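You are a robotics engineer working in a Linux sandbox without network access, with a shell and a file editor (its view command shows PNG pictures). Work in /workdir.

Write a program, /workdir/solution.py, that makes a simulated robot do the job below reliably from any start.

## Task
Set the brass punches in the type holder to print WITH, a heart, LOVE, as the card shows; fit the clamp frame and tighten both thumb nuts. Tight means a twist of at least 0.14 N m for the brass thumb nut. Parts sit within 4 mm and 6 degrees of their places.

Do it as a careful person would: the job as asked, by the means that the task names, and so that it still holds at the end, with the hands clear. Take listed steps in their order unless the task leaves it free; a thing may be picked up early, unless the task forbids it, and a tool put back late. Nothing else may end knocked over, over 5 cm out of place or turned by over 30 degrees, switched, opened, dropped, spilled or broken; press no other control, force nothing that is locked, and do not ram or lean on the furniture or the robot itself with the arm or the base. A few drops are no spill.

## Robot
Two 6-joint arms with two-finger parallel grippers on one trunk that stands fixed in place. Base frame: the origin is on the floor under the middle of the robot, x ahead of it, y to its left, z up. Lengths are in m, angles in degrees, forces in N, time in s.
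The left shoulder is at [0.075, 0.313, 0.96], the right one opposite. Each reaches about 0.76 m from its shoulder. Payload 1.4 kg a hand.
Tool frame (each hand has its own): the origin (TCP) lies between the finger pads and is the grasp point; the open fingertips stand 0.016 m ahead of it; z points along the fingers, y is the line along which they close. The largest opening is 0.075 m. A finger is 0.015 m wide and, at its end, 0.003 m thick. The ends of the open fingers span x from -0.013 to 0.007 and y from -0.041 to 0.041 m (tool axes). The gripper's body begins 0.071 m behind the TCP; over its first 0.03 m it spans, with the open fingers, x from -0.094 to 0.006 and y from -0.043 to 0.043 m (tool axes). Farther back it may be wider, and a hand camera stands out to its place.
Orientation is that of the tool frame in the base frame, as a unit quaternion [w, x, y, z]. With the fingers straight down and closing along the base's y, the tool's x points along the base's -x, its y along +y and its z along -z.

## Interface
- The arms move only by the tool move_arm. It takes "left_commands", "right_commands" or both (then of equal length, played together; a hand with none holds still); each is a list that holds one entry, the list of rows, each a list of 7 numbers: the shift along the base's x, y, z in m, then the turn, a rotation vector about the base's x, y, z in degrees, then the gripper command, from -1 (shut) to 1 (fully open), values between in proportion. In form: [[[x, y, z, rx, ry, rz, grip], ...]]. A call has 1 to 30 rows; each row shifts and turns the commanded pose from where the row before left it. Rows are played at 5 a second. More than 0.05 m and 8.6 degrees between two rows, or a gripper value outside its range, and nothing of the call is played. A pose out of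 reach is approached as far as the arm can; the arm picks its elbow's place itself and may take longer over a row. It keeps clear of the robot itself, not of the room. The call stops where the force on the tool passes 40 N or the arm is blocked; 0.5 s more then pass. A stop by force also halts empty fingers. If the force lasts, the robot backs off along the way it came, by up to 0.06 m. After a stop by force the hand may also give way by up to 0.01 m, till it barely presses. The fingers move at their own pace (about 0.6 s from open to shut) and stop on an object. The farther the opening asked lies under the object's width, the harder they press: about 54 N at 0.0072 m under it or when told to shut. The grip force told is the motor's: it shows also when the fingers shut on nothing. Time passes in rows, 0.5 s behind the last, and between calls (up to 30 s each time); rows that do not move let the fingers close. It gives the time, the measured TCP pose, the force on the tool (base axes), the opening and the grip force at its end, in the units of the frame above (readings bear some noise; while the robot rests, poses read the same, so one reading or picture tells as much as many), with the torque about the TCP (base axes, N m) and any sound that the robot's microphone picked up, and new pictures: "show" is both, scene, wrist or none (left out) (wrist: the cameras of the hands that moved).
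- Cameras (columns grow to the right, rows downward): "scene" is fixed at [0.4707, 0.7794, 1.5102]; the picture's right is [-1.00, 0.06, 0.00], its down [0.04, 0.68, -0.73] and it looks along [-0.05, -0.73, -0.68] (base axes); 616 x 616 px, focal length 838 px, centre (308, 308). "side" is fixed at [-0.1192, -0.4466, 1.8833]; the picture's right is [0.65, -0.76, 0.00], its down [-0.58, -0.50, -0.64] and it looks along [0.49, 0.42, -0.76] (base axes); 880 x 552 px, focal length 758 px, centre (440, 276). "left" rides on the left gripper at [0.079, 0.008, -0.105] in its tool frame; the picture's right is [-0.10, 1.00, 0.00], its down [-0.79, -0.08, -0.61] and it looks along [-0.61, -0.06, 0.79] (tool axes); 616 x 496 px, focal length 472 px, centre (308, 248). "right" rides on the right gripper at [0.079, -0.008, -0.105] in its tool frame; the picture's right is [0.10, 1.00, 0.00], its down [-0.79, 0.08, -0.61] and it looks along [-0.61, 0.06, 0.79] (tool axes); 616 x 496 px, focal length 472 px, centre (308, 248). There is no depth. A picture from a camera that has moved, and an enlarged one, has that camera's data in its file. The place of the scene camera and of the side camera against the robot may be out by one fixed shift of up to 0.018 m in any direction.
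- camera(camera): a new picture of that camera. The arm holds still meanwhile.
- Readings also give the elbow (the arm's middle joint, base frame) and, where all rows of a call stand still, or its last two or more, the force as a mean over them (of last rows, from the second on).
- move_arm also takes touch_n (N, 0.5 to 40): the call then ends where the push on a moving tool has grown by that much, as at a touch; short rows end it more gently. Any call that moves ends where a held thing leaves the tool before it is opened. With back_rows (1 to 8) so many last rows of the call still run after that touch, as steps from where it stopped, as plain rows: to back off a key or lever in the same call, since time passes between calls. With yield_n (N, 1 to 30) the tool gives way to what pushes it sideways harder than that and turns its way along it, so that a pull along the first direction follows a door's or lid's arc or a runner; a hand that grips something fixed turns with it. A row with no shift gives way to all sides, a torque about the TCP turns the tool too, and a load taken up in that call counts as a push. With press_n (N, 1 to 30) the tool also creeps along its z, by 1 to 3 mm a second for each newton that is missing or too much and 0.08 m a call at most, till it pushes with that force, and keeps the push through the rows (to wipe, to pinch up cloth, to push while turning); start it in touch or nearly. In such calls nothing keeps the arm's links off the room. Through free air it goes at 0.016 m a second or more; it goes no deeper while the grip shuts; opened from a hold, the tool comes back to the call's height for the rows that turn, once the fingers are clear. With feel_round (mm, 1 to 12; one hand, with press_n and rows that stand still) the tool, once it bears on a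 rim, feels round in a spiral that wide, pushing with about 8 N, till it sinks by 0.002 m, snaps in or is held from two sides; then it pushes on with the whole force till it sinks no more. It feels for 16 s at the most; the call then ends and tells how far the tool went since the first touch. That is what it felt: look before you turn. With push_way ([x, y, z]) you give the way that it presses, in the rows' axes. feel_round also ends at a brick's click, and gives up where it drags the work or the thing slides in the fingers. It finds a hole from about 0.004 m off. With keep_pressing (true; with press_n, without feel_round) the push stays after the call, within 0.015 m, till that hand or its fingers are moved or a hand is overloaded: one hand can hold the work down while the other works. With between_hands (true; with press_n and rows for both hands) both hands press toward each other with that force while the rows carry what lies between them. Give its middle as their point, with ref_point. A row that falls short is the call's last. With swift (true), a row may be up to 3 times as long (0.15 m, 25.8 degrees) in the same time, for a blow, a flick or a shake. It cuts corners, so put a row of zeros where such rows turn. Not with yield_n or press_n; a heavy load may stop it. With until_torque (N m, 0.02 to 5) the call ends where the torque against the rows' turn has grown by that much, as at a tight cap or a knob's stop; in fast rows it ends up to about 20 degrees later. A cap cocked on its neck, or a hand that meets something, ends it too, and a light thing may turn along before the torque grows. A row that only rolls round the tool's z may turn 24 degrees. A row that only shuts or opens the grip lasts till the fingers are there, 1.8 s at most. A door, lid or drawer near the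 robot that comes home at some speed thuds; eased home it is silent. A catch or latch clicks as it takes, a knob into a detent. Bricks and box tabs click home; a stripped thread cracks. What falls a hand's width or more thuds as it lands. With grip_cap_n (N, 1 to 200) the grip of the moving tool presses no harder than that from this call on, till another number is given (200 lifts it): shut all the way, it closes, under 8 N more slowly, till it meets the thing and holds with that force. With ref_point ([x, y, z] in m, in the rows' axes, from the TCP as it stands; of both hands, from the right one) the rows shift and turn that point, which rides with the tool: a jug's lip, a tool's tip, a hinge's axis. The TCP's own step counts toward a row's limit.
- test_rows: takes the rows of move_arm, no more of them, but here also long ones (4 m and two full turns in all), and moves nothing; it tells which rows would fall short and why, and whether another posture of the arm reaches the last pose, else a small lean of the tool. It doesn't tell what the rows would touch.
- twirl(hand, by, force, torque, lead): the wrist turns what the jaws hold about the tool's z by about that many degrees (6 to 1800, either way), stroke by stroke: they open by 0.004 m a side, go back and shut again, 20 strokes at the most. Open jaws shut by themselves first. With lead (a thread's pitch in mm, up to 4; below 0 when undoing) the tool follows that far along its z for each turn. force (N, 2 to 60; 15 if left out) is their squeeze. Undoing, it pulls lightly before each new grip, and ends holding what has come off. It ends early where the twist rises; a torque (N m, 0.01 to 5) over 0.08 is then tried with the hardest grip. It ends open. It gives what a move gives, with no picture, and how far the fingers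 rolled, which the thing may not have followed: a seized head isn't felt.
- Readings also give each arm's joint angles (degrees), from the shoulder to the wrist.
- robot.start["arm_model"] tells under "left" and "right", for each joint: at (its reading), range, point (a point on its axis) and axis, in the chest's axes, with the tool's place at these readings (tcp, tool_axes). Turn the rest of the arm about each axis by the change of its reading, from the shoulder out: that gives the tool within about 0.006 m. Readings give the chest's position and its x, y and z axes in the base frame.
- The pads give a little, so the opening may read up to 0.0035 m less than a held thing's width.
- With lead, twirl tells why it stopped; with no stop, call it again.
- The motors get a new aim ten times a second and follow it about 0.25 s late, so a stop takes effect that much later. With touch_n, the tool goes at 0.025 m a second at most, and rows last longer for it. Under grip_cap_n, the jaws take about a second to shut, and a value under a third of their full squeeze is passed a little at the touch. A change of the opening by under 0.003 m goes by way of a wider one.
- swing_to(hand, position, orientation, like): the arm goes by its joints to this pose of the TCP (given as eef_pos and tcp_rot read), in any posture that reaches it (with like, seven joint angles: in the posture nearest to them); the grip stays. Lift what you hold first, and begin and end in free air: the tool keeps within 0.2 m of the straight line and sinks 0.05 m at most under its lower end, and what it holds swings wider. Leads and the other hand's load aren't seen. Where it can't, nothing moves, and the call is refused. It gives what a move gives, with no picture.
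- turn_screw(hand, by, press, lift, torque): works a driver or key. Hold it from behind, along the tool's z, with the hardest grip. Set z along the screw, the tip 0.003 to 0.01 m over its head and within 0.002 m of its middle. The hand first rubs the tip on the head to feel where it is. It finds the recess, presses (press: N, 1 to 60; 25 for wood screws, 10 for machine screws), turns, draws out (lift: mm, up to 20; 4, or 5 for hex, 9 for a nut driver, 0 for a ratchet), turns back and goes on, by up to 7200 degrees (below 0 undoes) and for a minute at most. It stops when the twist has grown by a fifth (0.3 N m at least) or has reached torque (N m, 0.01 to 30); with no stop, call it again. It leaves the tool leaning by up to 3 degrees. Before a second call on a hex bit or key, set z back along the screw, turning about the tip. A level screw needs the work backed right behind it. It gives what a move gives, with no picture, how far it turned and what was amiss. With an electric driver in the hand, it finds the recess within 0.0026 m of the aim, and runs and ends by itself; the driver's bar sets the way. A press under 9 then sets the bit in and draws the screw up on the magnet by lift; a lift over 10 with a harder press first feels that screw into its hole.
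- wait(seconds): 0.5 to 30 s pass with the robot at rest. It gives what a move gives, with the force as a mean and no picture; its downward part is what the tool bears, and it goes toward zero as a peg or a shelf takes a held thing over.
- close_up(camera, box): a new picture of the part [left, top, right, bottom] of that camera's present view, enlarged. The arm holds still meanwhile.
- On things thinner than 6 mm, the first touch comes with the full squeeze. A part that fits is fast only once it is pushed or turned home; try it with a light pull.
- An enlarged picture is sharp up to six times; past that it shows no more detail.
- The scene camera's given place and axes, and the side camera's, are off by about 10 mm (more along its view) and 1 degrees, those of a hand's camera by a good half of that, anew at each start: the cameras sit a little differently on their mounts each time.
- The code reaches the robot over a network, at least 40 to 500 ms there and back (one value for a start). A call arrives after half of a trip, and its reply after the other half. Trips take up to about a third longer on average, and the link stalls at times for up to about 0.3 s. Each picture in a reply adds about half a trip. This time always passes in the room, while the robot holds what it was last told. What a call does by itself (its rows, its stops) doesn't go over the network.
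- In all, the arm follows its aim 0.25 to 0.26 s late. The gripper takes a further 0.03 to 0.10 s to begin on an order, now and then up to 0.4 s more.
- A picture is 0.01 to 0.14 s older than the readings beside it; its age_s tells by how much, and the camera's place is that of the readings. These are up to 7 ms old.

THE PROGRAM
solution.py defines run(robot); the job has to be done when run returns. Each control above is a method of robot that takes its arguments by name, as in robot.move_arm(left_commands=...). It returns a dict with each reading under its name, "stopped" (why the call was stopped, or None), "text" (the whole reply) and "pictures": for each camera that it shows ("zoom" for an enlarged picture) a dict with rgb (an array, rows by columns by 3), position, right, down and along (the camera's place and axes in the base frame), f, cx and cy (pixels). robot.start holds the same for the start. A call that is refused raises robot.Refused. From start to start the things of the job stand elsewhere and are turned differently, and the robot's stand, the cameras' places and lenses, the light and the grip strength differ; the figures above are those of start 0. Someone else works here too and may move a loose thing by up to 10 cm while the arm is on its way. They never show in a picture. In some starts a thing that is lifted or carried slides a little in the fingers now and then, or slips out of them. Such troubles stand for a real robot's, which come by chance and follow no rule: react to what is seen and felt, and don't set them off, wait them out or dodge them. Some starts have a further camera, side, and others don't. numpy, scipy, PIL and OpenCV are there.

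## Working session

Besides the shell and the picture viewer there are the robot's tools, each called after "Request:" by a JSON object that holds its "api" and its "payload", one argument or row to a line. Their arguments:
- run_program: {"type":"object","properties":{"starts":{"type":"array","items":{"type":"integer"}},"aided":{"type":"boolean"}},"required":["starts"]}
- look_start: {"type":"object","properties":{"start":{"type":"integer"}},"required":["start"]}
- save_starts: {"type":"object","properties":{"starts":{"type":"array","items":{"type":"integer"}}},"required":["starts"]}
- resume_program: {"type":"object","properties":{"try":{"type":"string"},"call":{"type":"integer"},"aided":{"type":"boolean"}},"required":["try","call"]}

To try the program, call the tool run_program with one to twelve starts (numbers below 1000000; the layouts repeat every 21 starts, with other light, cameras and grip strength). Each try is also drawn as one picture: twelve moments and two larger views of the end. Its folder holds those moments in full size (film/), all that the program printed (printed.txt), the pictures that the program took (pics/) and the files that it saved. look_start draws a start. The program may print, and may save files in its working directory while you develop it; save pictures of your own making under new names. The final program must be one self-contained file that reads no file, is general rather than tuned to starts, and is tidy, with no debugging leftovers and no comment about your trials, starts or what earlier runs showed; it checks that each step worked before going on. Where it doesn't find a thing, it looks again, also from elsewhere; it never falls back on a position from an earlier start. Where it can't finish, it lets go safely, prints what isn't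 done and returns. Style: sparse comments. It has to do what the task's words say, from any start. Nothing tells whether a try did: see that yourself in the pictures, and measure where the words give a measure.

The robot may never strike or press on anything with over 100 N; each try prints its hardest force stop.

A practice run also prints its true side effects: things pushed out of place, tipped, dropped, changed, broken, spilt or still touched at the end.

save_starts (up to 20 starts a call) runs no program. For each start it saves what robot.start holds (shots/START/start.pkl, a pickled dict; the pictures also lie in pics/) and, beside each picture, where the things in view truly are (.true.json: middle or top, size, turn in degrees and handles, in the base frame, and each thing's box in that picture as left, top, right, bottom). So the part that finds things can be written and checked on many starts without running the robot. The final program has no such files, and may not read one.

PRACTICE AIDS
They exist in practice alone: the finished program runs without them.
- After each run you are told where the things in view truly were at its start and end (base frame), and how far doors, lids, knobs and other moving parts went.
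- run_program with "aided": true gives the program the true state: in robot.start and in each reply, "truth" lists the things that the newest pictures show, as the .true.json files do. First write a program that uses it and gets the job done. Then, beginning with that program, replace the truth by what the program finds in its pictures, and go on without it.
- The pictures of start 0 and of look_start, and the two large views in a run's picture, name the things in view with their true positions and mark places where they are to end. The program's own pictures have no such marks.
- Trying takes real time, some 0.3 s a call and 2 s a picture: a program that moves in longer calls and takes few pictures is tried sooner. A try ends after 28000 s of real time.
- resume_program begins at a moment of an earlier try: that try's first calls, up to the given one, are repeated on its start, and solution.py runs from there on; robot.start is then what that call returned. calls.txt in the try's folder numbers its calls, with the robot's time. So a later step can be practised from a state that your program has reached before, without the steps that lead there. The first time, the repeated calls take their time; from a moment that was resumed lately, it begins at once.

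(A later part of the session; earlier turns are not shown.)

View /workdir/v/scenes0.png

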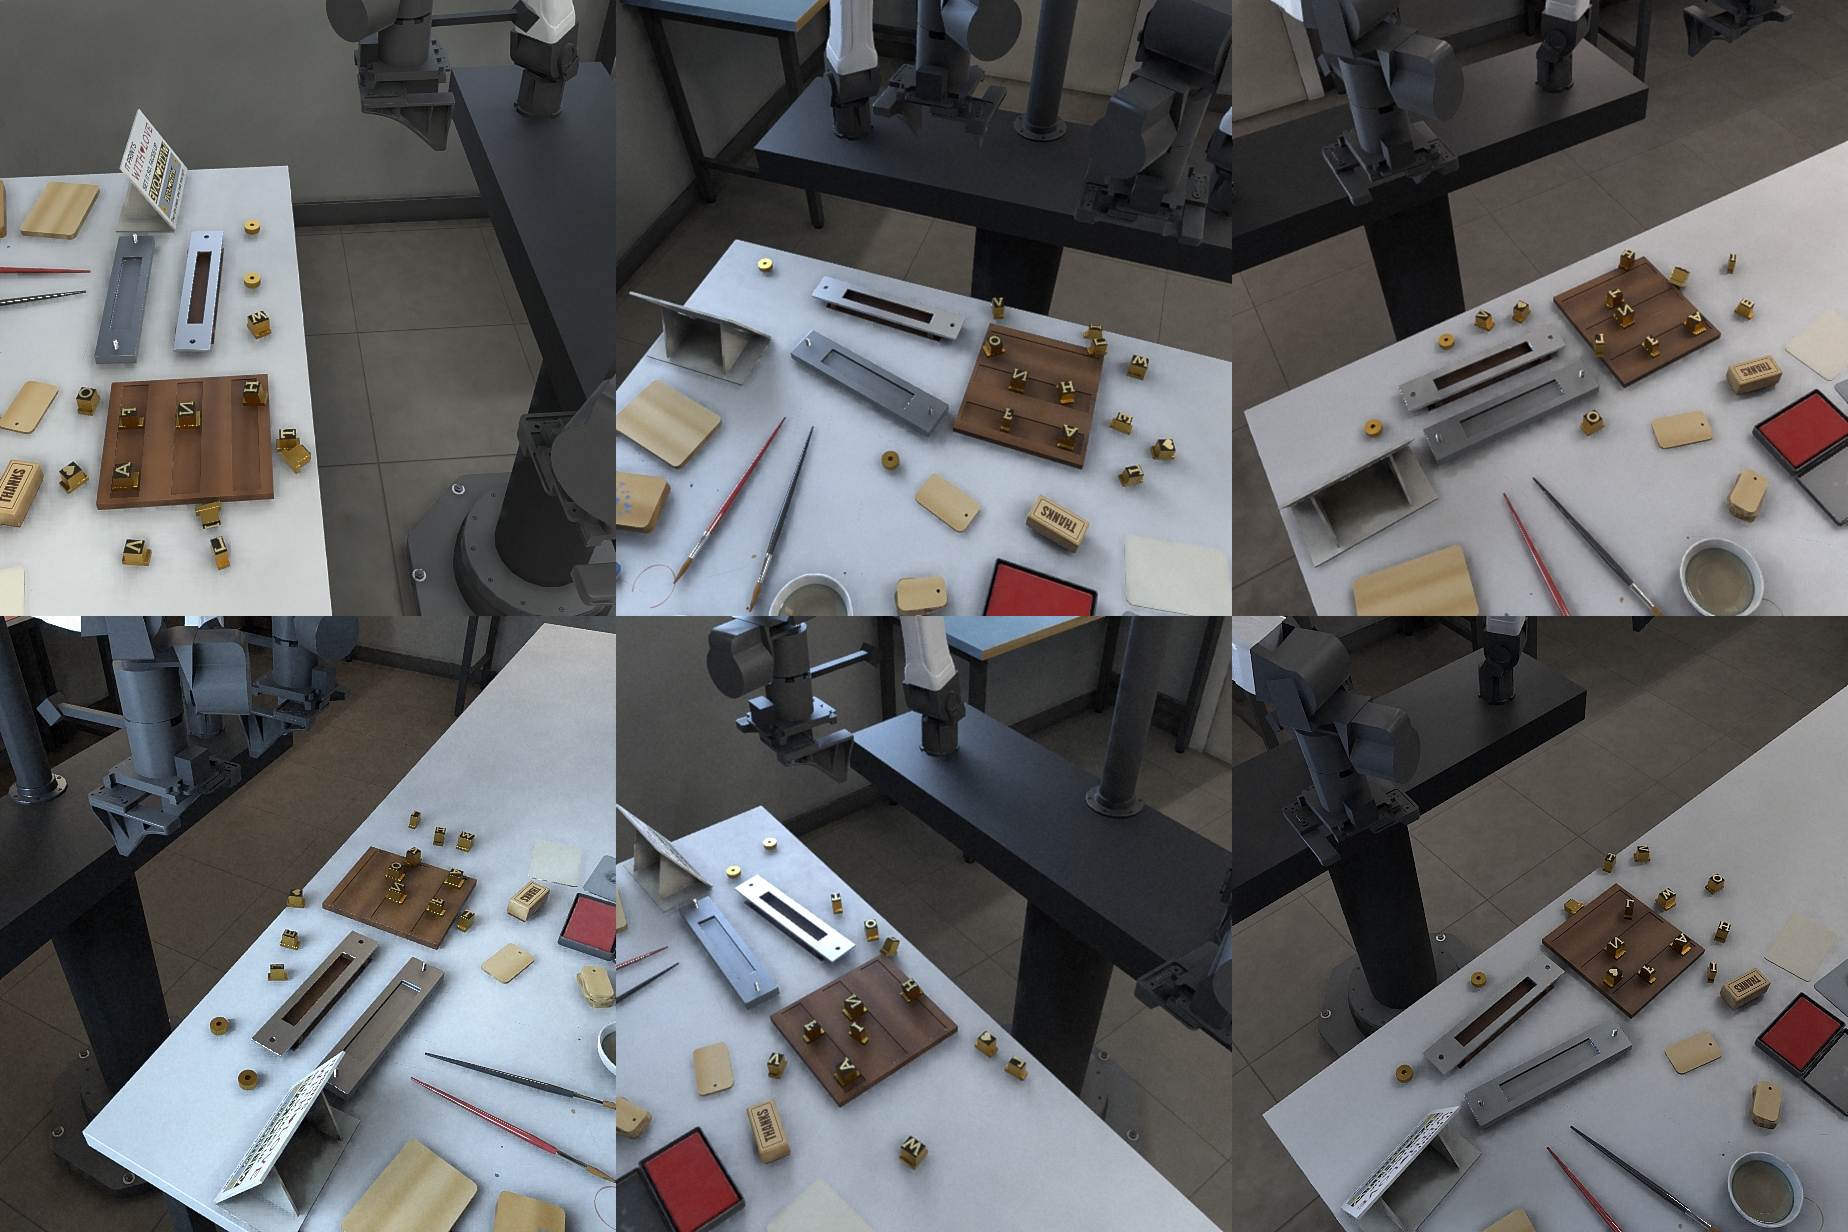

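```bash
cd /workdir; cat > solution.py <<'E'
import numpy as np, pickle
from scipy.spatial.transform import Rotation as Rot

def q2R(q): return Rot.from_quat([q[1],q[2],q[3],q[0]]).as_matrix()
def down(yaw,pitch=0):
    R0=np.array([[-1,0,0],[0,1,0],[0,0,-1.]])
    return Rot.from_euler('z',yaw,degrees=True).as_matrix()@Rot.from_euler('y',pitch,degrees=True).as_matrix()@R0
def run(robot):
    st=robot.start
    cmd={h:(np.array(st[h+'_eef_pos']),q2R(st[h+'_tcp_rot'])) for h in('left','right')}
    def go(h,p,R,g=1,**k):
        p0,R0=cmd[h]; d=np.array(p)-p0; rv=Rot.from_matrix(R@R0.T).as_rotvec(degrees=True)
        n=int(max(np.linalg.norm(d)/0.03,np.linalg.norm(rv)/7,1))+1
        rows=[[*(d/n),*(rv/n),g]]*n+[[0]*6+[g]]*2
        r=robot.move_arm(**{h+'_commands':[[list(map(float,x)) for x in rows]]},**k)
        cmd[h]=(np.array(p),R)
        print('cmd',np.round(p,4),'got',r[h+'_eef_pos'],np.round(Rot.from_matrix(q2R(r[h+'_tcp_rot'])@R.T).as_rotvec(degrees=True),2),r[h+'_joint angles'],r[h+'_force'],r['stopped'],r['t'])
        return r
    def zoomat(cam,P,half):
        pic=robot.camera(camera=cam)['pictures'][cam]
        d=np.array(P)-pic['position']; z=d@pic['along']
        u=pic['cx']+pic['f']*(d@pic['right'])/z; v=pic['cy']+pic['f']*(d@pic['down'])/z
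        s=half*pic['f']/z
        H,W=pic['rgb'].shape[:2]
        box=[max(0,u-s),max(0,v-s*.8),min(W,u+s),min(H,v+s*.8)]
        r=robot.close_up(camera=cam,box=[int(b) for b in box]); z=r['pictures']['zoom']
        print(box,{k:(v if k!='rgb' else v.shape) for k,v in z.items()})
        return r
    print(st['truth'])
    T={t['name']:t for t in st['truth']['things']} if isinstance(st['truth'],dict) else {t['name']:t for t in st['truth']}
    r=zoomat('side',[0.634,-0.247,0.815],0.1); print(r['text'])
    zoomat('scene',[0.653,-0.032,0.775],0.12)
    r=go('right',[0.55,-0.2,0.92],down(0,0)); print(r['text'])
    zoomat('right',[0.634,-0.247,0.815],0.09)
    go('right',[0.55,-0.035,0.92],down(0,0))
    go('right',[0.62,-0.035,0.86],down(0,0))
    zoomat('right',[0.653,-0.032,0.775],0.06)
    go('right',[0.56,-0.035,0.92],down(0,25))
    zoomat('right',[0.6,-0.032,0.775],0.12)
    go('right',[0.45,0.0,0.92],down(0,25))
    go('right',[0.486,0.035,0.83],down(0,0))
    zoomat('right',[0.486,0.035,0.772],0.03)
    go('right',[0.492,-0.052,0.81],down(0,0))
    zoomat('right',[0.492,-0.052,0.765],0.03)
    go('right',[0.3,-0.1,0.97],down(0,0))
    go('left',[0.45,0.25,0.92],down(0,25))
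    zoomat('left',[0.52,0.25,0.77],0.12)
    go('left',[0.451,0.236,0.84],down(0,0))
    zoomat('left',[0.455,0.226,0.77],0.04)
    go('left',[0.543,0.3,0.84],down(0,0))
    zoomat('left',[0.543,0.3,0.77],0.04)
E
```

```text
(no output)
```

Request:
{"api": "run_program", "payload": {
  "starts": [0],
  "aided": true
}}

```text
start 0: the program ran to its end; ended at 21 s after 31 calls; force stops 0; side effects: none; picture: runs/003_start0/film.png
truly, at the start (base frame, m): type holder middle [0.653, -0.032, 0.775], turned -92.0 degrees; letter w punch middle [0.486, 0.035, 0.772], turned 25.0 degrees; letter i punch middle [0.543, 0.3, 0.764], turned 102.0 degrees; letter t punch middle [0.46, 0.216, 0.772], turned -91.0 degrees; letter h punch middle [0.495, 0.157, 0.783], turned 78.0 degrees; heart punch middle [0.686, 0.246, 0.772], turned -48.0 degrees; letter l punch middle [0.533, 0.344, 0.772], turned -162.0 degrees; letter o punch middle [0.682, 0.143, 0.772], turned -15.0 degrees; letter v punch middle [0.614, 0.34, 0.772], turned 82.0 degrees; letter e punch middle [0.451, 0.236, 0.766], turned -117.0 degrees; clamp frame middle [0.56, -0.036, 0.774], turned -94.0 degrees; brass thumb nut middle [0.492, -0.052, 0.765], turned 175.0 degrees; brass thumb nut middle [0.489, -0.164, 0.765], turned -24.0 degrees; frame rest middle [0.56, -0.036, 0.766], turned -94.0 degrees; setting card middle [0.634, -0.247, 0.815], turned -95.0 degrees; letter n punch middle [0.568, 0.181, 0.78], turned -90.0 degrees
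truly, at the end (base frame, m): type holder middle [0.653, -0.032, 0.775], turned -92.0 degrees; letter w punch middle [0.486, 0.035, 0.772], turned 25.0 degrees; letter i punch middle [0.543, 0.3, 0.764], turned 102.0 degrees; letter t punch middle [0.46, 0.216, 0.772], turned -91.0 degrees; letter h punch middle [0.495, 0.157, 0.783], turned 78.0 degrees; heart punch middle [0.686, 0.246, 0.772], turned -48.0 degrees; letter l punch middle [0.533, 0.344, 0.772], turned -162.0 degrees; letter o punch middle [0.682, 0.143, 0.772], turned -15.0 degrees; letter v punch middle [0.614, 0.34, 0.772], turned 82.0 degrees; letter e punch middle [0.451, 0.236, 0.766], turned -117.0 degrees; clamp frame middle [0.56, -0.036, 0.774], turned -94.0 degrees; brass thumb nut middle [0.492, -0.052, 0.765], turned 175.0 degrees; brass thumb nut middle [0.489, -0.164, 0.765], turned -24.0 degrees; letter a punch middle [0.63, 0.257, 0.78], turned -90.0 degrees; type board middle [0.568, 0.2, 0.765], turned -90.0 degrees; letter f punch middle [0.63, 0.181, 0.78], turned -90.0 degrees
975)] {'position': array([ 0.2908, -0.0958,  0.8879]), 'right': array([-0.0971,  0.9948, -0.0304]), 'down': array([0.4465, 0.0708, 0.892 ]), 'along': array([ 0.8896,  0.0731, -0.451 ]), 'f': 2405.7, 'cx': -860.4, 'cy': 321.8, 'age_s': 0.031, 'rgb': (496, 616, 3)}
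cmd [ 0.492 -0.052  0.81 ] got [0.416, -0.1754, 0.8051] [  0.35 -25.41  -0.23] [20.9, 23.0, 0.0, 120.5, 12.5, 98.6, 19.3] [3.1, 1.5, -1.5] None 11.6
[np.float64(491.2505846217818), np.float64(210.25034397150424), 616, np.float64(310.87623434758285)] {'position': array([ 0.2988, -0.1828,  0.8659]), 'right': array([-0.0853,  0.9958, -0.0361]), 'down': array([0.4485, 0.0706, 0.8909]), 'along': array([ 0.8897,  0.0598, -0.4527]), 'f': 2328.7, 'cx': -901.8, 'cy': 188.9, 'age_s': 0.042, 'rgb': (496, 616, 3)}
cmd [ 0.3  -0.1   0.97] got [0.2249, -0.2206, 0.9679] [  0.92 -25.65   0.35] [30.0, -33.7, 0.0, 131.7, 59.0, 101.7, 27.4] [0.4, -1.0, -2.0] None 14.6
cmd [0.45 0.25 0.92] got [0.3571, 0.3499, 0.9545] [  0.6  -10.64  -0.49] [-7.1, 29.6, 0.0, 77.2, 87.5, 92.5, -7.1] [-5.1, -0.2, -2.2] None 16.8
[np.float64(51.780103097434136), np.float64(232.73145897123197), np.float64(358.8433539571165), np.float64(478.3820596589778)] {'position': array([0.3062, 0.3562, 1.0748]), 'right': array([ 0.1004,  0.9949, -0.0129]), 'down': array([ 0.9141, -0.0871,  0.3958]), 'along': array([ 0.3926, -0.0516, -0.9182]), 'f': 948.2, 'cx': 515.7, 'cy': 33.3, 'age_s': 0.045, 'rgb': (496, 616, 3)}
cmd [0.451 0.236 0.84 ] got [0.3592, 0.3364, 0.8738] [ 0.46 -9.98  0.  ] [-6.4, 11.3, 0.0, 116.1, 42.7, 89.3, -6.4] [0.3, 1.7, -1.7] None 18.8
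[np.float64(64.5404442848326), np.float64(186.65999986464348), np.float64(200.6169748776086), np.float64(295.5212243388643)] {'position': array([0.2628, 0.3434, 0.9626]), 'right': array([0.0965, 0.9951, 0.0252]), 'down': array([ 0.6685, -0.0835,  0.7391]), 'along': array([ 0.7375, -0.0545, -0.6731]), 'f': 2140.4, 'cx': 1105.2, 'cy': 282.0, 'age_s': 0.023, 'rgb': (496, 616, 3)}
cmd [0.543 0.3   0.84 ] got [0.4519, 0.402, 0.8742] [  0.57 -10.33   0.23] [-13.9, 32.2, 0.0, 86.4, 51.2, 88.1, -13.5] [-5.0, -2.0, -0.7] None 20.7
[np.float64(73.75754886921361), np.float64(177.7014655705706), np.float64(211.81288100806398), np.float64(288.1457312816509)] {'position': array([0.3546, 0.408 , 0.9625]), 'right': array([0.0905, 0.9955, 0.0274]), 'down': array([ 0.6654, -0.0809,  0.7421]), 'along': array([ 0.7409, -0.0489, -0.6698]), 'f': 2109.4, 'cx': 1049.0, 'cy': 317.2, 'age_s': 0.045, 'rgb': (496, 616, 3)}
```

```bash
cd /workdir; ls runs/003_start0 runs/003_start0/*; cat runs/003_start0/calls.txt | cut -c1-250; cut -c1-400 runs/003_start0/printed.txt | head -60
```

```text
runs/003_start0/calls.txt
runs/003_start0/film.png
runs/003_start0/printed.txt
runs/003_start0/solution.py

runs/003_start0:
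calls.txt
film
film.png
pics
printed.txt
solution.py

runs/003_start0/film:
00_0s.png
01_0s.png
02_0s.png
03_0s.png
04_6s.png
05_6s.png
06_12s.png
07_12s.png
08_17s.png
09_17s.png
10_21s.png
11_21s.png

runs/003_start0/pics:
000_left.json
000_left.png
000_right.json
000_right.png
000_scene.json
000_scene.png
000_side.json
000_side.png
001_side.json
001_side.png
002_zoom.json
002_zoom.png
003_scene.json
003_scene.png
004_zoom.json
004_zoom.png
006_right.json
006_right.png
007_zoom.json
007_zoom.png
010_right.json
010_right.png
011_zoom.json
011_zoom.png
014_right.json
014_right.png
015_zoom.json
015_zoom.png
018_right.json
018_right.png
019_zoom.json
019_zoom.png
022_right.json
022_right.png
023_zoom.json
023_zoom.png
027_left.json
027_left.png
028_zoom.json
028_zoom.png
030_left.json
030_left.png
031_zoom.json
031_zoom.png
033_left.json
033_left.png
034_zoom.json
034_zoom.png
1 0.1 s camera
2 0.2 s close_up
3 0.3 s camera
4 0.4 s close_up
5 2.8 s move_arm
6 2.9 s camera
7 3.0 s close_up
8 3.8 s move_arm
9 5.0 s move_arm
10 5.1 s camera
11 5.2 s close_up
12 6.1 s move_arm
13 6.2 s camera
14 6.3 s close_up
15 8.1 s move_arm
16 9.9 s move_arm
17 9.9 s camera
18 10.0 s close_up
19 11.6 s move_arm
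20 11.7 s camera
21 11.8 s close_up
22 14.6 s move_arm
23 16.8 s move_arm
24 16.8 s camera
25 16.9 s close_up
26 18.8 s move_arm
27 18.8 s camera
28 18.9 s close_up
29 20.7 s move_arm
30 20.8 s camera
31 20.9 s close_up
[{'name': 'type holder', 'centre': [0.653, -0.032, 0.775], 'size': [0.226, 0.048, 0.03], 'yaw': -92.0, 'tilt': 0, 'foot_top_z': [0.76, 0.789]}, {'name': 'letter w punch', 'centre': [0.486, 0.035, 0.772], 'size': [0.022, 0.026, 0.024], 'yaw': 25.0, 'tilt': 0, 'foot_top_z': [0.76, 0.784]}, {'name': 'letter i punch', 'centre': [0.543, 0.3, 0.764], 'size': [0.009, 0.026, 0.024], 'yaw': 102.0, 'tilt': 
[np.float64(584.8664137848112), np.float64(319.85018766062245), np.float64(704.4709204977661), np.float64(415.53379303098626)] {'position': array([-0.1192, -0.4466,  1.8833]), 'right': array([ 0.6547, -0.7559,  0.    ]), 'down': array([-0.5779, -0.5006, -0.6445]), 'along': array([ 0.4872,  0.422 , -0.7646]), 'f': 4360.2, 'cx': -733.0, 'cy': -247.2, 'age_s': 0.033, 'rgb': (552, 880, 3)}
5.75 times; it has an f, cx and cy of its own
[np.float64(35.1411243712724), np.float64(226.8546390192514), np.float64(220.37065610714575), np.float64(375.0382644079501)] {'position': array([0.4707, 0.7794, 1.5102]), 'right': array([-0.998 ,  0.0636,  0.    ]), 'down': array([ 0.0435,  0.6823, -0.7298]), 'along': array([-0.0464, -0.7283, -0.6837]), 'f': 2788.7, 'cx': 909.0, 'cy': 333.0, 'age_s': 0.038, 'rgb': (616, 616, 3)}
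cmd [ 0.55 -0.2   0.92] got [0.4827, -0.1644, 0.9331] [ 0.8  -2.64 -0.23] [16.2, 51.8, 0.0, 40.1, 85.3, 90.0, 16.4] [-11.1, -2.9, -4.7] None 2.8
t: 2.8
left_eef_pos: [0.2288, 0.4942, 1.0055]
left_tcp_rot: [-0.001, -0.003, 1.0, 0.005]
left_force: [0.4, 0.8, -0.1]
left_moment: [0.0, 0.01, -0.03]
left_opening: 0.0751
left_grip_force: 0.1
left_joint angles: [-42.1, 3.4, 0.0, 95.4, 80.9, 90.5, -41.9]
left_elbow: [0.0861, 0.3238, 1.224]
right_eef_pos: [0.4827, -0.1644, 0.9331]
right_tcp_rot: [0.023, 0.002, 1.0, 0.007]
right_force: [-11.1, -2.9, -4.7]
right_moment: [0.06, -0.38, -0.03]
right_opening: 0.0751
right_grip_force: 0.1
right_joint angles: [16.2, 51.8, 0.0, 40.1, 85.3, 90.0, 16.4]
right_elbow: [0.2779, -0.2371, 1.123]
right hand out of reach, approached as far as the arm can: row 9 (row 9: joint 4 at its end (1 is at the shoulder); short by 0.028 m and 0.0 degrees)
right joints allow a turn about the tool's z of: [100.0, -140.0]
chest position: [0.0001, -0.0, 0.96]
chest axes: [[1.0, 0.0, 0.0], [0.0, 1.0, 0.0], [0.0, 0.0, 1.0]]
[np.float64(24.69820072360642), np.float64(187.75034190860043), np.float64(295.57523175592235), np.float64(404.45196673445315)] {'position': array([ 0.398 , -0.1727,  1.0342]), 'right': array([-0.0937,  0.9956,  0.0099]), 'down': array([0.7583, 0.0649, 0.6486]), 'along': array([ 0.6452,  0.0683, -0.761 ]), 'f': 1074.1, 'cx': 645.5, 'cy': 140.0, 'age_s': 0.041, 'rgb': (496, 616, 3)}
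cmd [ 0.55  -0.035  0.92 ] got [0.4814, -0.1534, 0.9307] [ 0.8  -2.64  0.23] [17.6, 52.5, 0.0, 39.4, 85.3, 90.1, 17.3] [8.9, 2.0, 0.7] None 3.8
cmd [ 0.62  -0.035  0.86 ] got [0.5006, -0.1535, 0.9142] [ 1.26 -4.13  0.  ] [16.8, 57.3, 0.0, 34.1, 84.4, 90.0, 16.8] [10.9, 2.5, 0.7] None 5.0
[np.float64(367.37866104434727), np.float64(220.04003172305613), np.float64(531.194441964576), np.float64(351.09265645923904)] {'position': array([ 0.4135, -0.1634,  1.0129]), 'right': array([-0.0992,  0.9949,  0.0145]), 'down': array([0.7428, 0.0643, 0.6663]), 'along': array([ 0.6621,  0.0769, -0.7455]), 'f': 1774.9, 'cx': -221.6, 'cy': 107.1, 'age_s': 0.024, 'rgb': (496, 616, 3)}
cmd [ 0.56  -0.035  0.92 ] got [0.4989, -0.1543, 0.9171] [  1.47 -28.9   -0.33] [16.7, 56.6, 0.0, 34.8, 84.5, 89.7, 16.7] [-11.8, -2.9, -3.7] None 6.1
[np.float64(290.4776598809591), np.float64(83.70444036503716), 616, np.float64(372.2513237310918)] {'position': array([ 0.4123, -0.164 ,  1.016 ]), 'right': array([-0.0983,  0.995 ,  0.0185]), 'down': array([0.7422, 0.0608, 0.6673]), 'along': array([ 0.6628,  0.0793, -0.7445]), 'f': 811.0, 'cx': 87.4, 'cy': 283.2, 'age_s': 0.032, 'rgb': (496, 616, 3)}
cmd [0.45 0.   0.92] got [0.3735, -0.1235, 0.916] [  0.53 -25.23   0.24] [26.1, 28.9, 0.0, 82.8, 68.0, 89.6, 25.8] [5.7, 2.4, 0.6] None 8.1
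cmd [0.486 0.035 0.83 ] got [0.4081, -0.0867, 0.8275] [  0.69 -25.54   0.35] [33.7, 26.3, 0.0, 108.9, 22.7, 103.1, 30.8] [0.8, -0.7, 2.5] None 9.9
[np.float64(477.93075403119474), np.float64(185.82821129231368), np.float64(598.3219681479245), np.float64(282.1411825856975)] {'position': array([ 0.2908, -0.0958,  0.8879]), 'right': array([-0.0971,  0.9948, -0.0304]), 'down': array([0.4465, 0.0708, 0.892 ]), 'along': array([ 0.8896,  0.0731, -0.451 ]), 'f': 2405.7, 'cx': -860.4, 'cy': 321.8, 'age_s': 0.031, 'rgb': (496, 616, 3)}
cmd [ 0.492 -0.052  0.81 ] got [0.416, -0.1754, 0.8051] [  0.35 -25.41  -0.23] [20.9, 23.0, 0.0, 120.5, 12.5, 98.6, 19.3] [3.1, 1.5, -1.5] None 11.6
[np.float64(491.2505846217818), np.float64(210.25034397150424), 616, np.float64(310.87623434758285)] {'position': array([ 0.2988, -0.1828,  0.8659]), 'right': array([-0.0853,  0.9958, -0.0361]), 'down': array([0.4485, 0.0706, 0.8909]), 'along': array([ 0.8897,  0.0598, -0.4527]), 'f': 2328.7, 'cx': -901.8, 'cy': 188.9, 'age_s': 0.042, 'rgb': (496, 616, 3)}
cmd [ 0.3  -0.1   0.97] got [0.2249, -0.2206, 0.9679] [  0.92 -25.65   0.35] [30.0, -33.7, 0.0, 131.7, 59.0, 101.7, 27.4] [0.4, -1.0, -2.0] None 14.6
cmd [0.45 0.25 0.92] got [0.3571, 0.3499, 0.9545] [  0.6  -10.64  -0.49] [-7.1, 29.6, 0.0, 77.2, 87.5, 92.5, -7.1] [-5.1, -0.2, -2.2] None 16.8
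[np.float64(51.780103097434136), np.float64(232.73145897123197), np.float64(358.8433539571165), np.float64(478.3820596589778)] {'position': array([0.3062, 0.3562, 1.0748]), 'right': array([ 0.1004,  0.9949, -0.0129]), 'down': array([ 0.9141, -0.0871,  0.3958]), 'along': array([ 0.3926, -0.0516, -0.9182]), 'f': 948.2, 'cx': 515.7, 'cy': 33.3, 'age_s': 0.045, 'rgb': (496, 616, 3)}
cmd [0.451 0.236 0.84 ] got [0.3592, 0.3364, 0.8738] [ 0.46 -9.98  0.  ] [-6.4, 11.3, 0.0, 116.1, 42.7, 89.3, -6.4] [0.3, 1.7, -1.7] None 18.8
[np.float64(64.5404442848326), np.float64(186.65999986464348), np.float64(200.6169748776086), np.float64(295.5212243388643)] {'position': array([0.2628, 0.3434, 0.9626]), 'right': array([0.0965, 0.9951, 0.0252]), 'down': array([ 0.6685, -0.0835,  0.7391]), 'along': array([ 0.7375, -0.0545, -0.6731]), 'f': 2140.4, 'cx': 1105.2, 'cy': 282.0, 'age_s': 0.023, 'rgb': (496, 616, 3)}
cmd [0.543 0.3   0.84 ] got [0.4519, 0.402, 0.8742] [  0.57 -10.33   0.23] [-13.9, 32.2, 0.0, 86.4, 51.2, 88.1, -13.5] [-5.0, -2.0, -0.7] None 20.7
[np.float64(73.75754886921361), np.float64(177.7014655705706), np.float64(211.81288100806398), np.float64(288.1457312816509)] {'position': array([0.3546, 0.408 , 0.9625]), 'right': array([0.0905, 0.9955, 0.0274]), 'down': array([ 0.6654, -0.0809,  0.7421]), 'along': array([ 0.7409, -0.0489, -0.6698]), 'f': 2109.4, 'cx': 1049.0, 'cy': 317.2, 'age_s': 0.045, 'rgb': (496, 616, 3)}
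```

View /workdir/runs/003_start0/film.png

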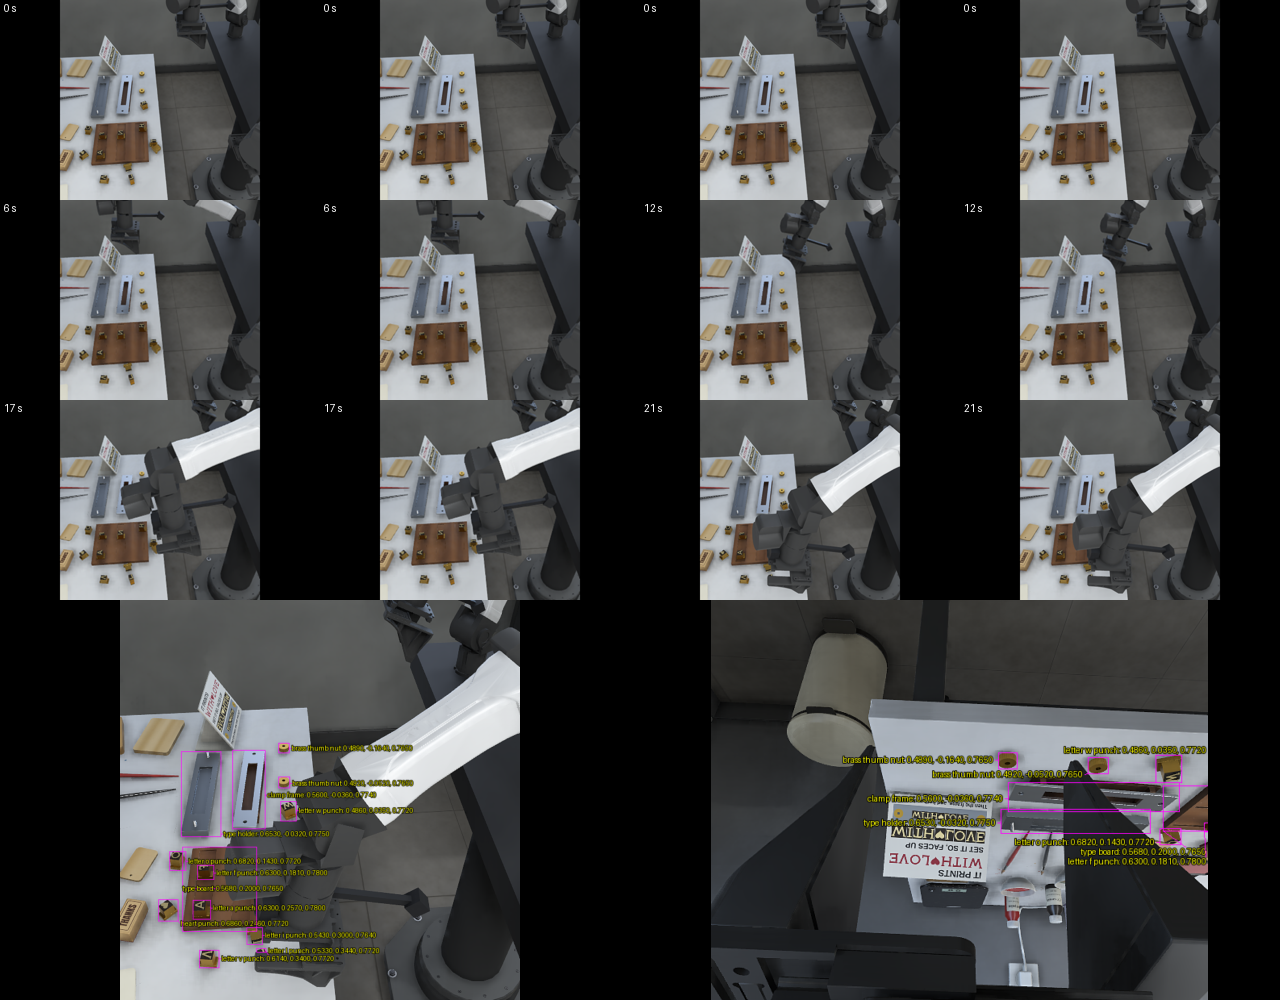

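View /workdir/runs/003_start0/pics/002_zoom.png

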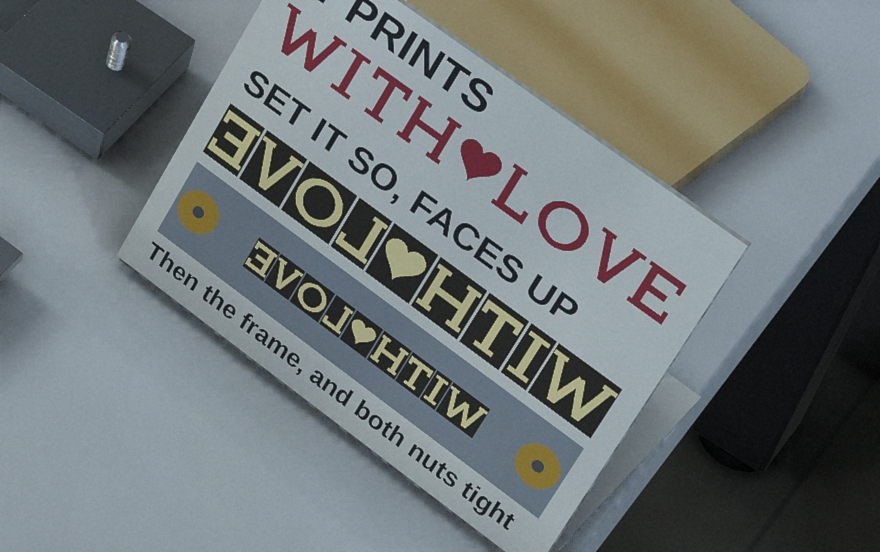

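```bash
cd /workdir; cat > mont.py <<'E'
import sys
from PIL import Image, ImageDraw
def mont(files,out,cols=3,scale=1.0,label=True):
    ims=[Image.open(f).convert('RGB') if isinstance(f,str) else Image.fromarray(f) for f in files]
    w=int(max(i.width for i in ims)*scale); h=int(max(i.height for i in ims)*scale)
    rows=(len(ims)+cols-1)//cols
    W=Image.new('RGB',(w*min(cols,len(ims)),h*rows))
    for k,i in enumerate(ims):
        i=i.resize((int(i.width*scale),int(i.height*scale)),Image.LANCZOS) if scale!=1 else i
        if label and isinstance(files[k],str): ImageDraw.Draw(i).text((2,2),files[k].split('/')[-1],fill=(255,0,255))
        W.paste(i,((k%cols)*w,(k//cols)*h))
    W.save(out)
if __name__=='__main__':
    mont(sys.argv[4:],sys.argv[1],int(sys.argv[2]),float(sys.argv[3]))
E
P=runs/003_start0/pics; python3 mont.py v/a.png 3 1 $P/004_zoom.png $P/011_zoom.png $P/014_right.png $P/028_zoom.png $P/031_zoom.png $P/034_zoom.png
```

```text
(no output)
```

View /workdir/v/a.png

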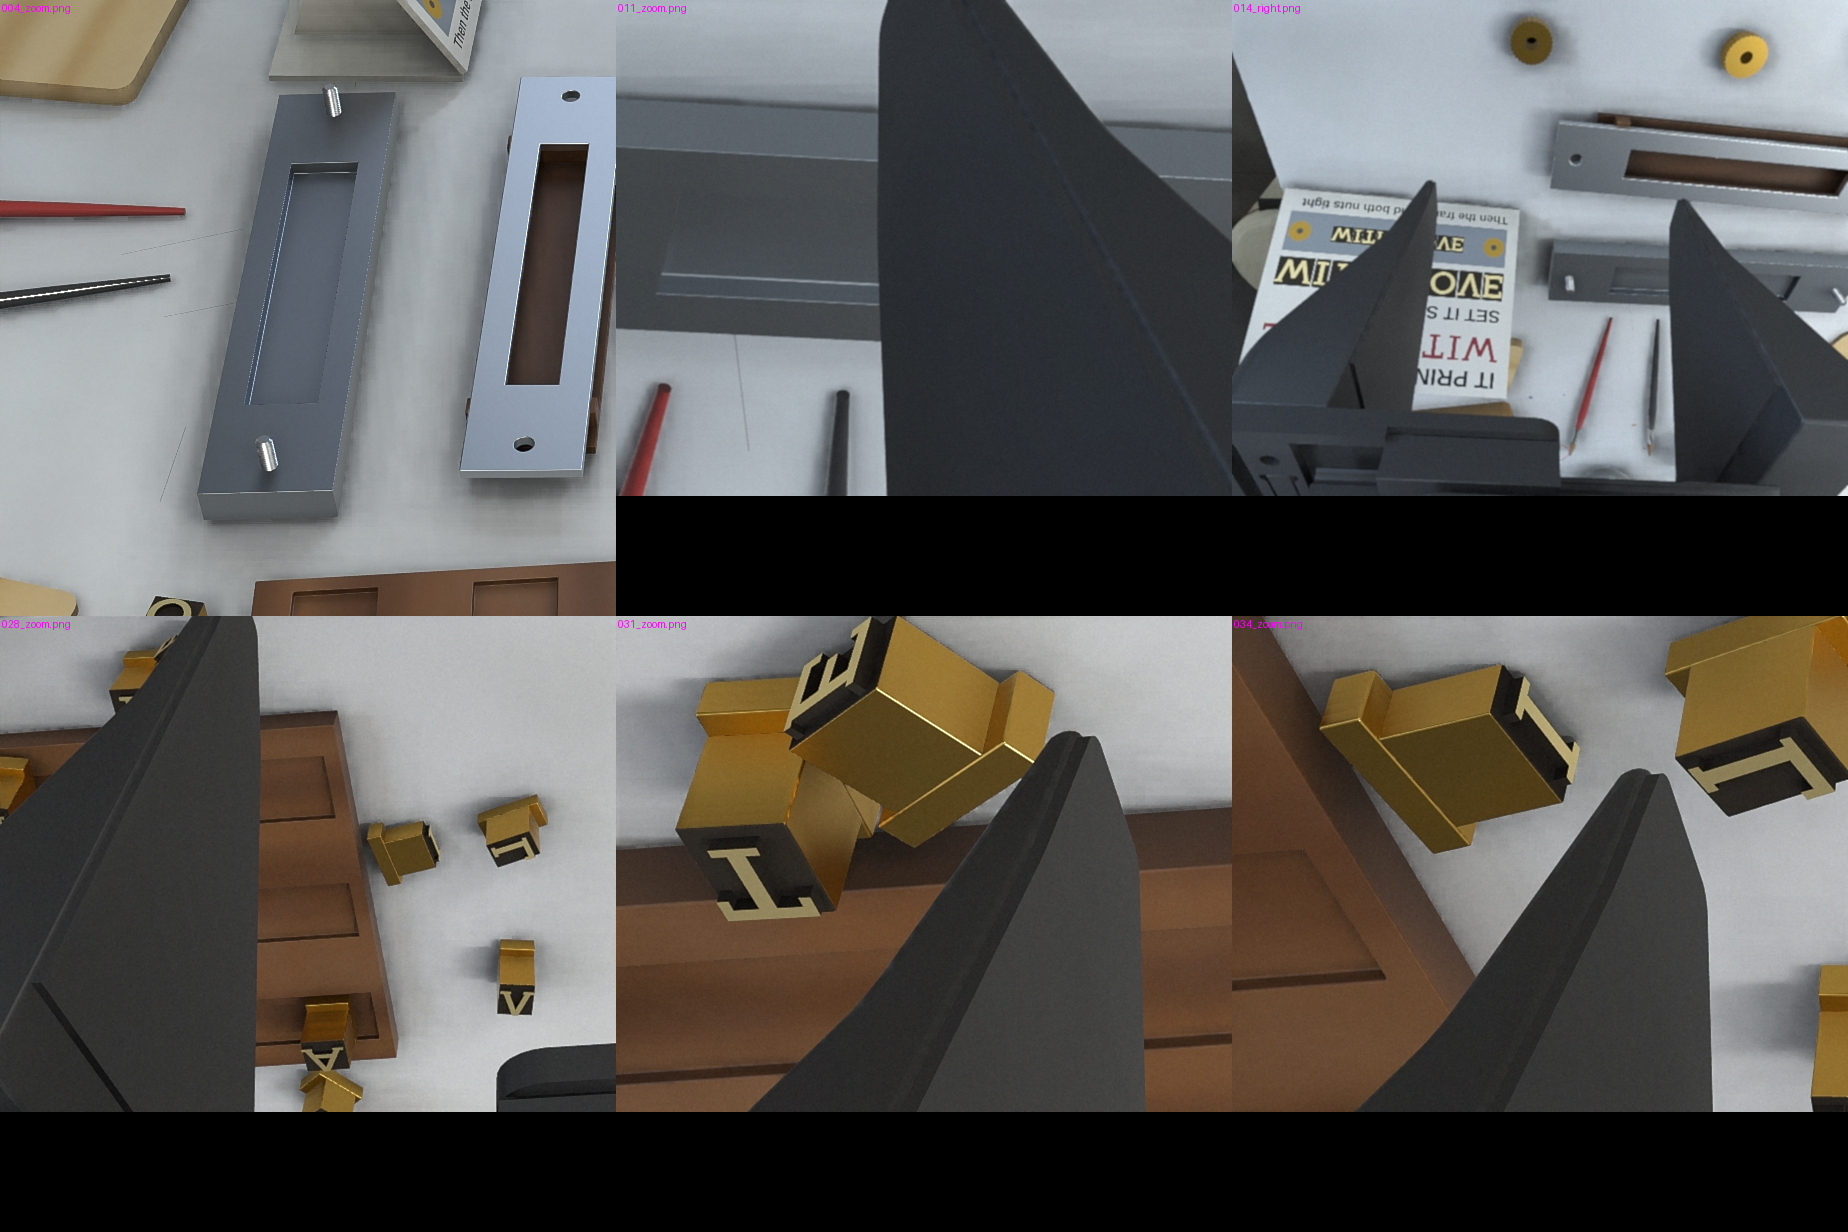

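```bash
cd /workdir; mkdir -p dev; cat > dev/kin.py <<'E'
import numpy as np
from scipy.spatial.transform import Rotation as Rot
A=np.array
def unit(v):
    v=np.asarray(v,float); return v/np.linalg.norm(v)
def q2R(q): return Rot.from_quat([q[1],q[2],q[3],q[0]]).as_matrix()
def R2q(R):
    q=Rot.from_matrix(R).as_quat(); return [float(q[3]),float(q[0]),float(q[1]),float(q[2])]
def rot(v): return Rot.from_rotvec(np.asarray(v,float),degrees=True).as_matrix()
def rvec(R): return Rot.from_matrix(R).as_rotvec(degrees=True)
def rz(a): return rot([0,0,a])
DOWN=A([[-1.,0,0],[0,1,0],[0,0,-1]])
def tool(yaw,lean=0,side=0):
    "lean>0: fingertips point toward tool -x (outward at yaw 0)"
    return rz(yaw)@rot([0,-lean,0])@rot([side,0,0])@DOWN
BASE={'left':A([.06,.3,.96]),'right':A([.06,-.3,.96])}
L1,L2,L3,LT,OFF,BEND=.264,.2522,.0737,.1666,.044,13.76
def ik(h,p,R):
    W=A(p)-LT*R[:,2]-OFF*R[:,0]-BASE[h]
    az=np.arctan2(W[1],W[0]); e=A([np.cos(az),np.sin(az),0]); n=A([-e[1],e[0],0])
    z=R[:,2]; zr,zz,zn=z@e,z[2],z@n
    pitch=np.arctan2(zr,zz)%(2*np.pi)
    r=np.hypot(W[0],W[1])-.02-L3*np.sin(pitch); hh=W[2]-L3*np.cos(pitch)
    D=np.hypot(r,hh); c=(D*D-L1*L1-L2*L2)/(2*L1*L2)
    if abs(c)>1: return None
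    b=np.arccos(c); j2=np.arctan2(r,hh)-np.arctan2(L2*np.sin(b),L1+L2*np.cos(b))
    j2,j3=np.degrees(j2),np.degrees(b)+BEND
    j4=np.degrees(pitch)-j2-j3
    j5=np.degrees(np.arcsin(np.clip(zn,-1,1)))
    x0=e*np.cos(pitch)-A([0,0,1])*np.sin(pitch)
    j6=np.degrees(np.arctan2(np.cross(x0,R[:,0])@z,x0@R[:,0]))
    s=1 if h=='right' else -1
    return A([s*np.degrees(az),j2,j3,j4,90-s*j5,s*j6])
def margin(h,p,R):
    q=ik(h,p,R)
    if q is None: return -99
    return min(q[2]-BEND-10,88-abs(q[3]),88-abs(q[4]-90),118-abs(q[5]),118-q[1],175-q[2])
E
cat > /tmp/t.py <<'E'
import sys; sys.path.insert(0,'dev')
from kin import *
print(ik('right',[0.2629, -0.0746, 0.9787],q2R([0.001, -0.002, 1.0, 0.005])),[42.2, 13.2, 0.0, 90.1, 76.3, 89.6, 42.0])
print(ik('left',[0.2288, 0.4942, 1.0055],q2R([-0.001, -0.003, 1.0, 0.005])),[-42.1, 3.3, 0.0, 95.4, 80.9, 90.5, -41.9])
print(ik('right',[0.4081, -0.0867, 0.8275],rot([  0.69, -25.54,   0.35])@DOWN), [33.7, 26.3, 0.0, 108.9, 22.7, 103.1, 30.8])
print(ik('left',[0.4519, 0.402, 0.8742],rot([  0.57, -10.33,   0.23])@DOWN), [-13.9, 32.2, 0.0, 86.4, 51.2, 88.1, -13.5])
import pickle
for s in range(0,24,3):
    st=pickle.load(open(f'shots/{s}/start.pkl','rb')); print(s,st['left_eef_pos'],st['right_eef_pos'],st['chest position'],st['arm_model']['right']['point'][0],st['arm_model']['left']['point'][0], st['right_opening'],[ (c,p['f'],p['rgb'].shape) for c,p in st['pictures'].items()])
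E
python3 /tmp/t.py
```

```text
[42.2424604  13.19650378 90.09793825 76.23623752 89.65194023 42.01470311] [42.2, 13.2, 0.0, 90.1, 76.3, 89.6, 42.0]
[-42.13182543   3.42990628  95.28542155  80.98679437  90.50266685
 -41.78935846] [-42.1, 3.3, 0.0, 95.4, 80.9, 90.5, -41.9]
[ 33.76870095  26.35759023 108.82115311  22.76332718 103.22778992
  30.82354933] [33.7, 26.3, 0.0, 108.9, 22.7, 103.1, 30.8]
[-13.91627587  32.23605193  86.40836717  51.18409164  88.09934364
 -13.5164811 ] [-13.9, 32.2, 0.0, 86.4, 51.2, 88.1, -13.5]
0 [0.2288, 0.4942, 1.0055] [0.2629, -0.0746, 0.9787] [0.0001, -0.0, 0.96] [0.06, -0.3, -0.0409] [0.06, 0.3, -0.0409] 0.0751 [('scene', 837.5, (616, 616, 3)), ('right', 472.5, (496, 616, 3)), ('left', 472.5, (496, 616, 3)), ('side', 758.3, (552, 880, 3))]
3 [0.3085, 0.1267, 0.98] [0.3077, -0.1291, 0.9796] [-0.0003, 0.0002, 0.96] [0.06, -0.3, -0.0409] [0.06, 0.3, -0.0409] 0.0749 [('scene', 642.1, (616, 616, 3)), ('right', 472.5, (496, 616, 3)), ('left', 472.5, (496, 616, 3)), ('side', 758.3, (552, 880, 3))]
6 [0.2976, 0.4008, 0.9768] [0.2844, -0.2739, 0.9784] [-0.0001, 0.0002, 0.96] [0.06, -0.3, -0.0409] [0.06, 0.3, -0.0409] 0.0749 [('scene', 654.8, (616, 616, 3)), ('right', 472.5, (496, 616, 3)), ('left', 472.5, (496, 616, 3)), ('side', 758.3, (552, 880, 3))]
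9 [0.3206, 0.0944, 0.9788] [0.2812, -0.1801, 1.0211] [-0.0, -0.0001, 0.9602] [0.06, -0.3, -0.0409] [0.06, 0.3, -0.0409] 0.075 [('scene', 712.7, (616, 616, 3)), ('right', 472.5, (496, 616, 3)), ('left', 472.5, (496, 616, 3)), ('side', 758.3, (552, 880, 3))]
12 [0.2569, 0.4627, 1.0163] [0.2986, -0.1489, 1.0162] [0.0, 0.0001, 0.9599] [0.06, -0.3, -0.0409] [0.06, 0.3, -0.0409] 0.075 [('scene', 628.5, (616, 616, 3)), ('right', 472.5, (496, 616, 3)), ('left', 472.5, (496, 616, 3)), ('side', 726.0, (552, 880, 3))]
15 [0.2774, 0.4338, 1.0041] [0.3045, -0.1377, 0.9787] [0.0001, 0.0001, 0.9599] [0.06, -0.3, -0.0409] [0.06, 0.3, -0.0409] 0.0749 [('scene', 832.3, (616, 616, 3)), ('right', 472.5, (496, 616, 3)), ('left', 472.5, (496, 616, 3)), ('side', 758.3, (552, 880, 3))]
18 [0.3206, 0.0977, 0.9785] [0.2937, -0.1588, 0.9784] [-0.0001, 0.0, 0.96] [0.06, -0.3, -0.0409] [0.06, 0.3, -0.0409] 0.0749 [('scene', 721.1, (616, 616, 3)), ('right', 472.5, (496, 616, 3)), ('left', 472.5, (496, 616, 3)), ('side', 758.3, (552, 880, 3))]
21 [0.23, 0.4971, 0.9782] [0.284, -0.4226, 0.9766] [0.0002, -0.0, 0.9599] [0.06, -0.3, -0.0409] [0.06, 0.3, -0.0409] 0.075 [('scene', 757.0, (616, 616, 3)), ('right', 472.5, (496, 616, 3)), ('left', 472.5, (496, 616, 3)), ('side', 758.3, (552, 880, 3))]
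```

```bash
cd /workdir; cat > dev/exp_base.py <<'E'
import pickle
LOG=[]
class Bot:
    def __init__(s,robot):
        s.r=robot; s.last=robot.start; st=robot.start
        s.cmd={h:s.pose(h) for h in BASE}; s.g={h:1.0 for h in BASE}
        s.T={}
        for t in st.get('truth',[]):
            n=t['name']
            if n in s.T: n+='2'
            s.T[n]=t
    def pose(s,h): return A(s.last[h+'_eef_pos']),q2R(s.last[h+'_tcp_rot'])
    def call(s,name,**k):
        r=getattr(s.r,name)(**k)
        if 'left_eef_pos' in r: s.last=r
        LOG.append((name,k,{a:b for a,b in r.items() if a!='pictures'}))
        return r
    def rows(s,h,rows,**k):
        r=s.call('move_arm',**{h+'_commands':[[list(map(float,x)) for x in rows]]},**k)
        ex=[l for l in r['text'].split('\n') if not l.startswith(('t:','left_','right_','chest'))]
        if ex: print('   ##',ex)
        return r
    def go(s,h,p,R,g=None,step=.03,hold=1,quiet=False,**k):
        if g is not None: s.g[h]=g
        p0,R0=s.cmd[h]; d=A(p)-p0; rv=rvec(R@R0.T)
        n=int(max(np.linalg.norm(d)/step,np.linalg.norm(rv)/7))+1
        rows=[[*(d/n),*(rv/n),s.g[h]]]*n+[[0]*6+[s.g[h]]]*hold
        for i in range(0,len(rows),30): r=s.rows(h,rows[i:i+30],**k)
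        s.cmd[h]=(A(p,float),R)
        pp,RR=s.pose(h)
        if r['stopped'] or 'out of reach' in r['text']: s.cmd[h]=(pp,RR)
        if not quiet: print(h,'cmd',np.round(p,4),'err mm',np.round((pp-p)*1e3,1),np.round(rvec(RR@R.T),2),'F',r[h+'_force'],'M',r[h+'_moment'],'op',r[h+'_opening'],r[h+'_grip_force'],r['stopped'],r['t'])
        return r
    def grip(s,h,g,**k):
        s.g[h]=g; r=s.rows(h,[[0]*6+[g]]*3,**k); print('grip',g,r[h+'_opening'],r[h+'_grip_force'],r[h+'_force'],r['t']); return r
    def cam(s,h):
        p,R=s.pose(h); sg=1 if h=='left' else -1
        z=unit([-.6085,-.06*sg,.7915]); x=A([-.098*sg,.995,0]); x=unit(x-z*(x@z))
        return p+R@A([.079,.008*sg,-.105]),R@np.c_[x,np.cross(z,x),z]
    def zoom(s,h,P,half):
        c,C=s.cam(h); d=C.T@(A(P)-c); u=308+472.5*d[0]/d[2]; v=248+472.5*d[1]/d[2]; w=min(308,half*472.5/d[2]); hh=w*496/616
        u=np.clip(u,w,616-w); v=np.clip(v,hh,496-hh)
        return s.call('close_up',camera=h,box=[int(u-w),int(v-hh),int(u+w),int(v+hh)])
    def save(s): pickle.dump(LOG,open('log.pkl','wb'))
E
cat > dev/e1.py <<'E'
def run(robot):
    b=Bot(robot); h='right'
    H=b.T['type holder']; c=A(H['centre']); yaw=H['yaw']
    R=tool(yaw)
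    p=A([.40,-.2,.86])
    b.go(h,[*p[:2],.93],R); b.go(h,p,R)
    for ax in range(3):
        for d in (1,1,1,1,1,1,-1,-1,-1,-1,-1,-1):
            p=p+np.eye(3)[ax]*d*.001; b.go(h,p,R,hold=0)
    for g in (1,.3,-.3,-1):
        b.grip(h,g); b.call('camera',camera=h)
    b.grip(h,1)
    b.go(h,[c[0],c[1],.83],R); b.call('camera',camera=h)
    b.go(h,[c[0],c[1],.795],R); b.call('camera',camera=h)
    b.go(h,[c[0],c[1],.765],R,step=.004,touch_n=6)
    p,_=b.pose(h); b.go(h,p+[0,0,.003],R)
    b.call('wait',seconds=1); print(b.last[h+'_force'])
    b.grip(h,-1); b.call('camera',camera=h)
    p=b.cmd[h][0]
    b.go(h,p+[0,0,.05],R,step=.005,hold=3); b.call('camera',camera=h); b.call('camera',camera='scene')
    b.go(h,p+[0,0,.04],R,step=.005,hold=3)
    b.go(h,p+[-.05,-.12,.04],R,step=.01,hold=3)
    b.go(h,p+[-.05,-.12,-.003],R,step=.004,hold=3)
    b.grip(h,1)
    b.go(h,p+[-.05,-.12,.05],R,step=.005,hold=3)
    b.go(h,p+[-.05,-.12,.04],R,step=.005,hold=3)
    b.call('camera',camera='scene')
    b.save()
E
cat dev/kin.py dev/exp_base.py dev/e1.py > solution.py
```

```text
(no output)
```

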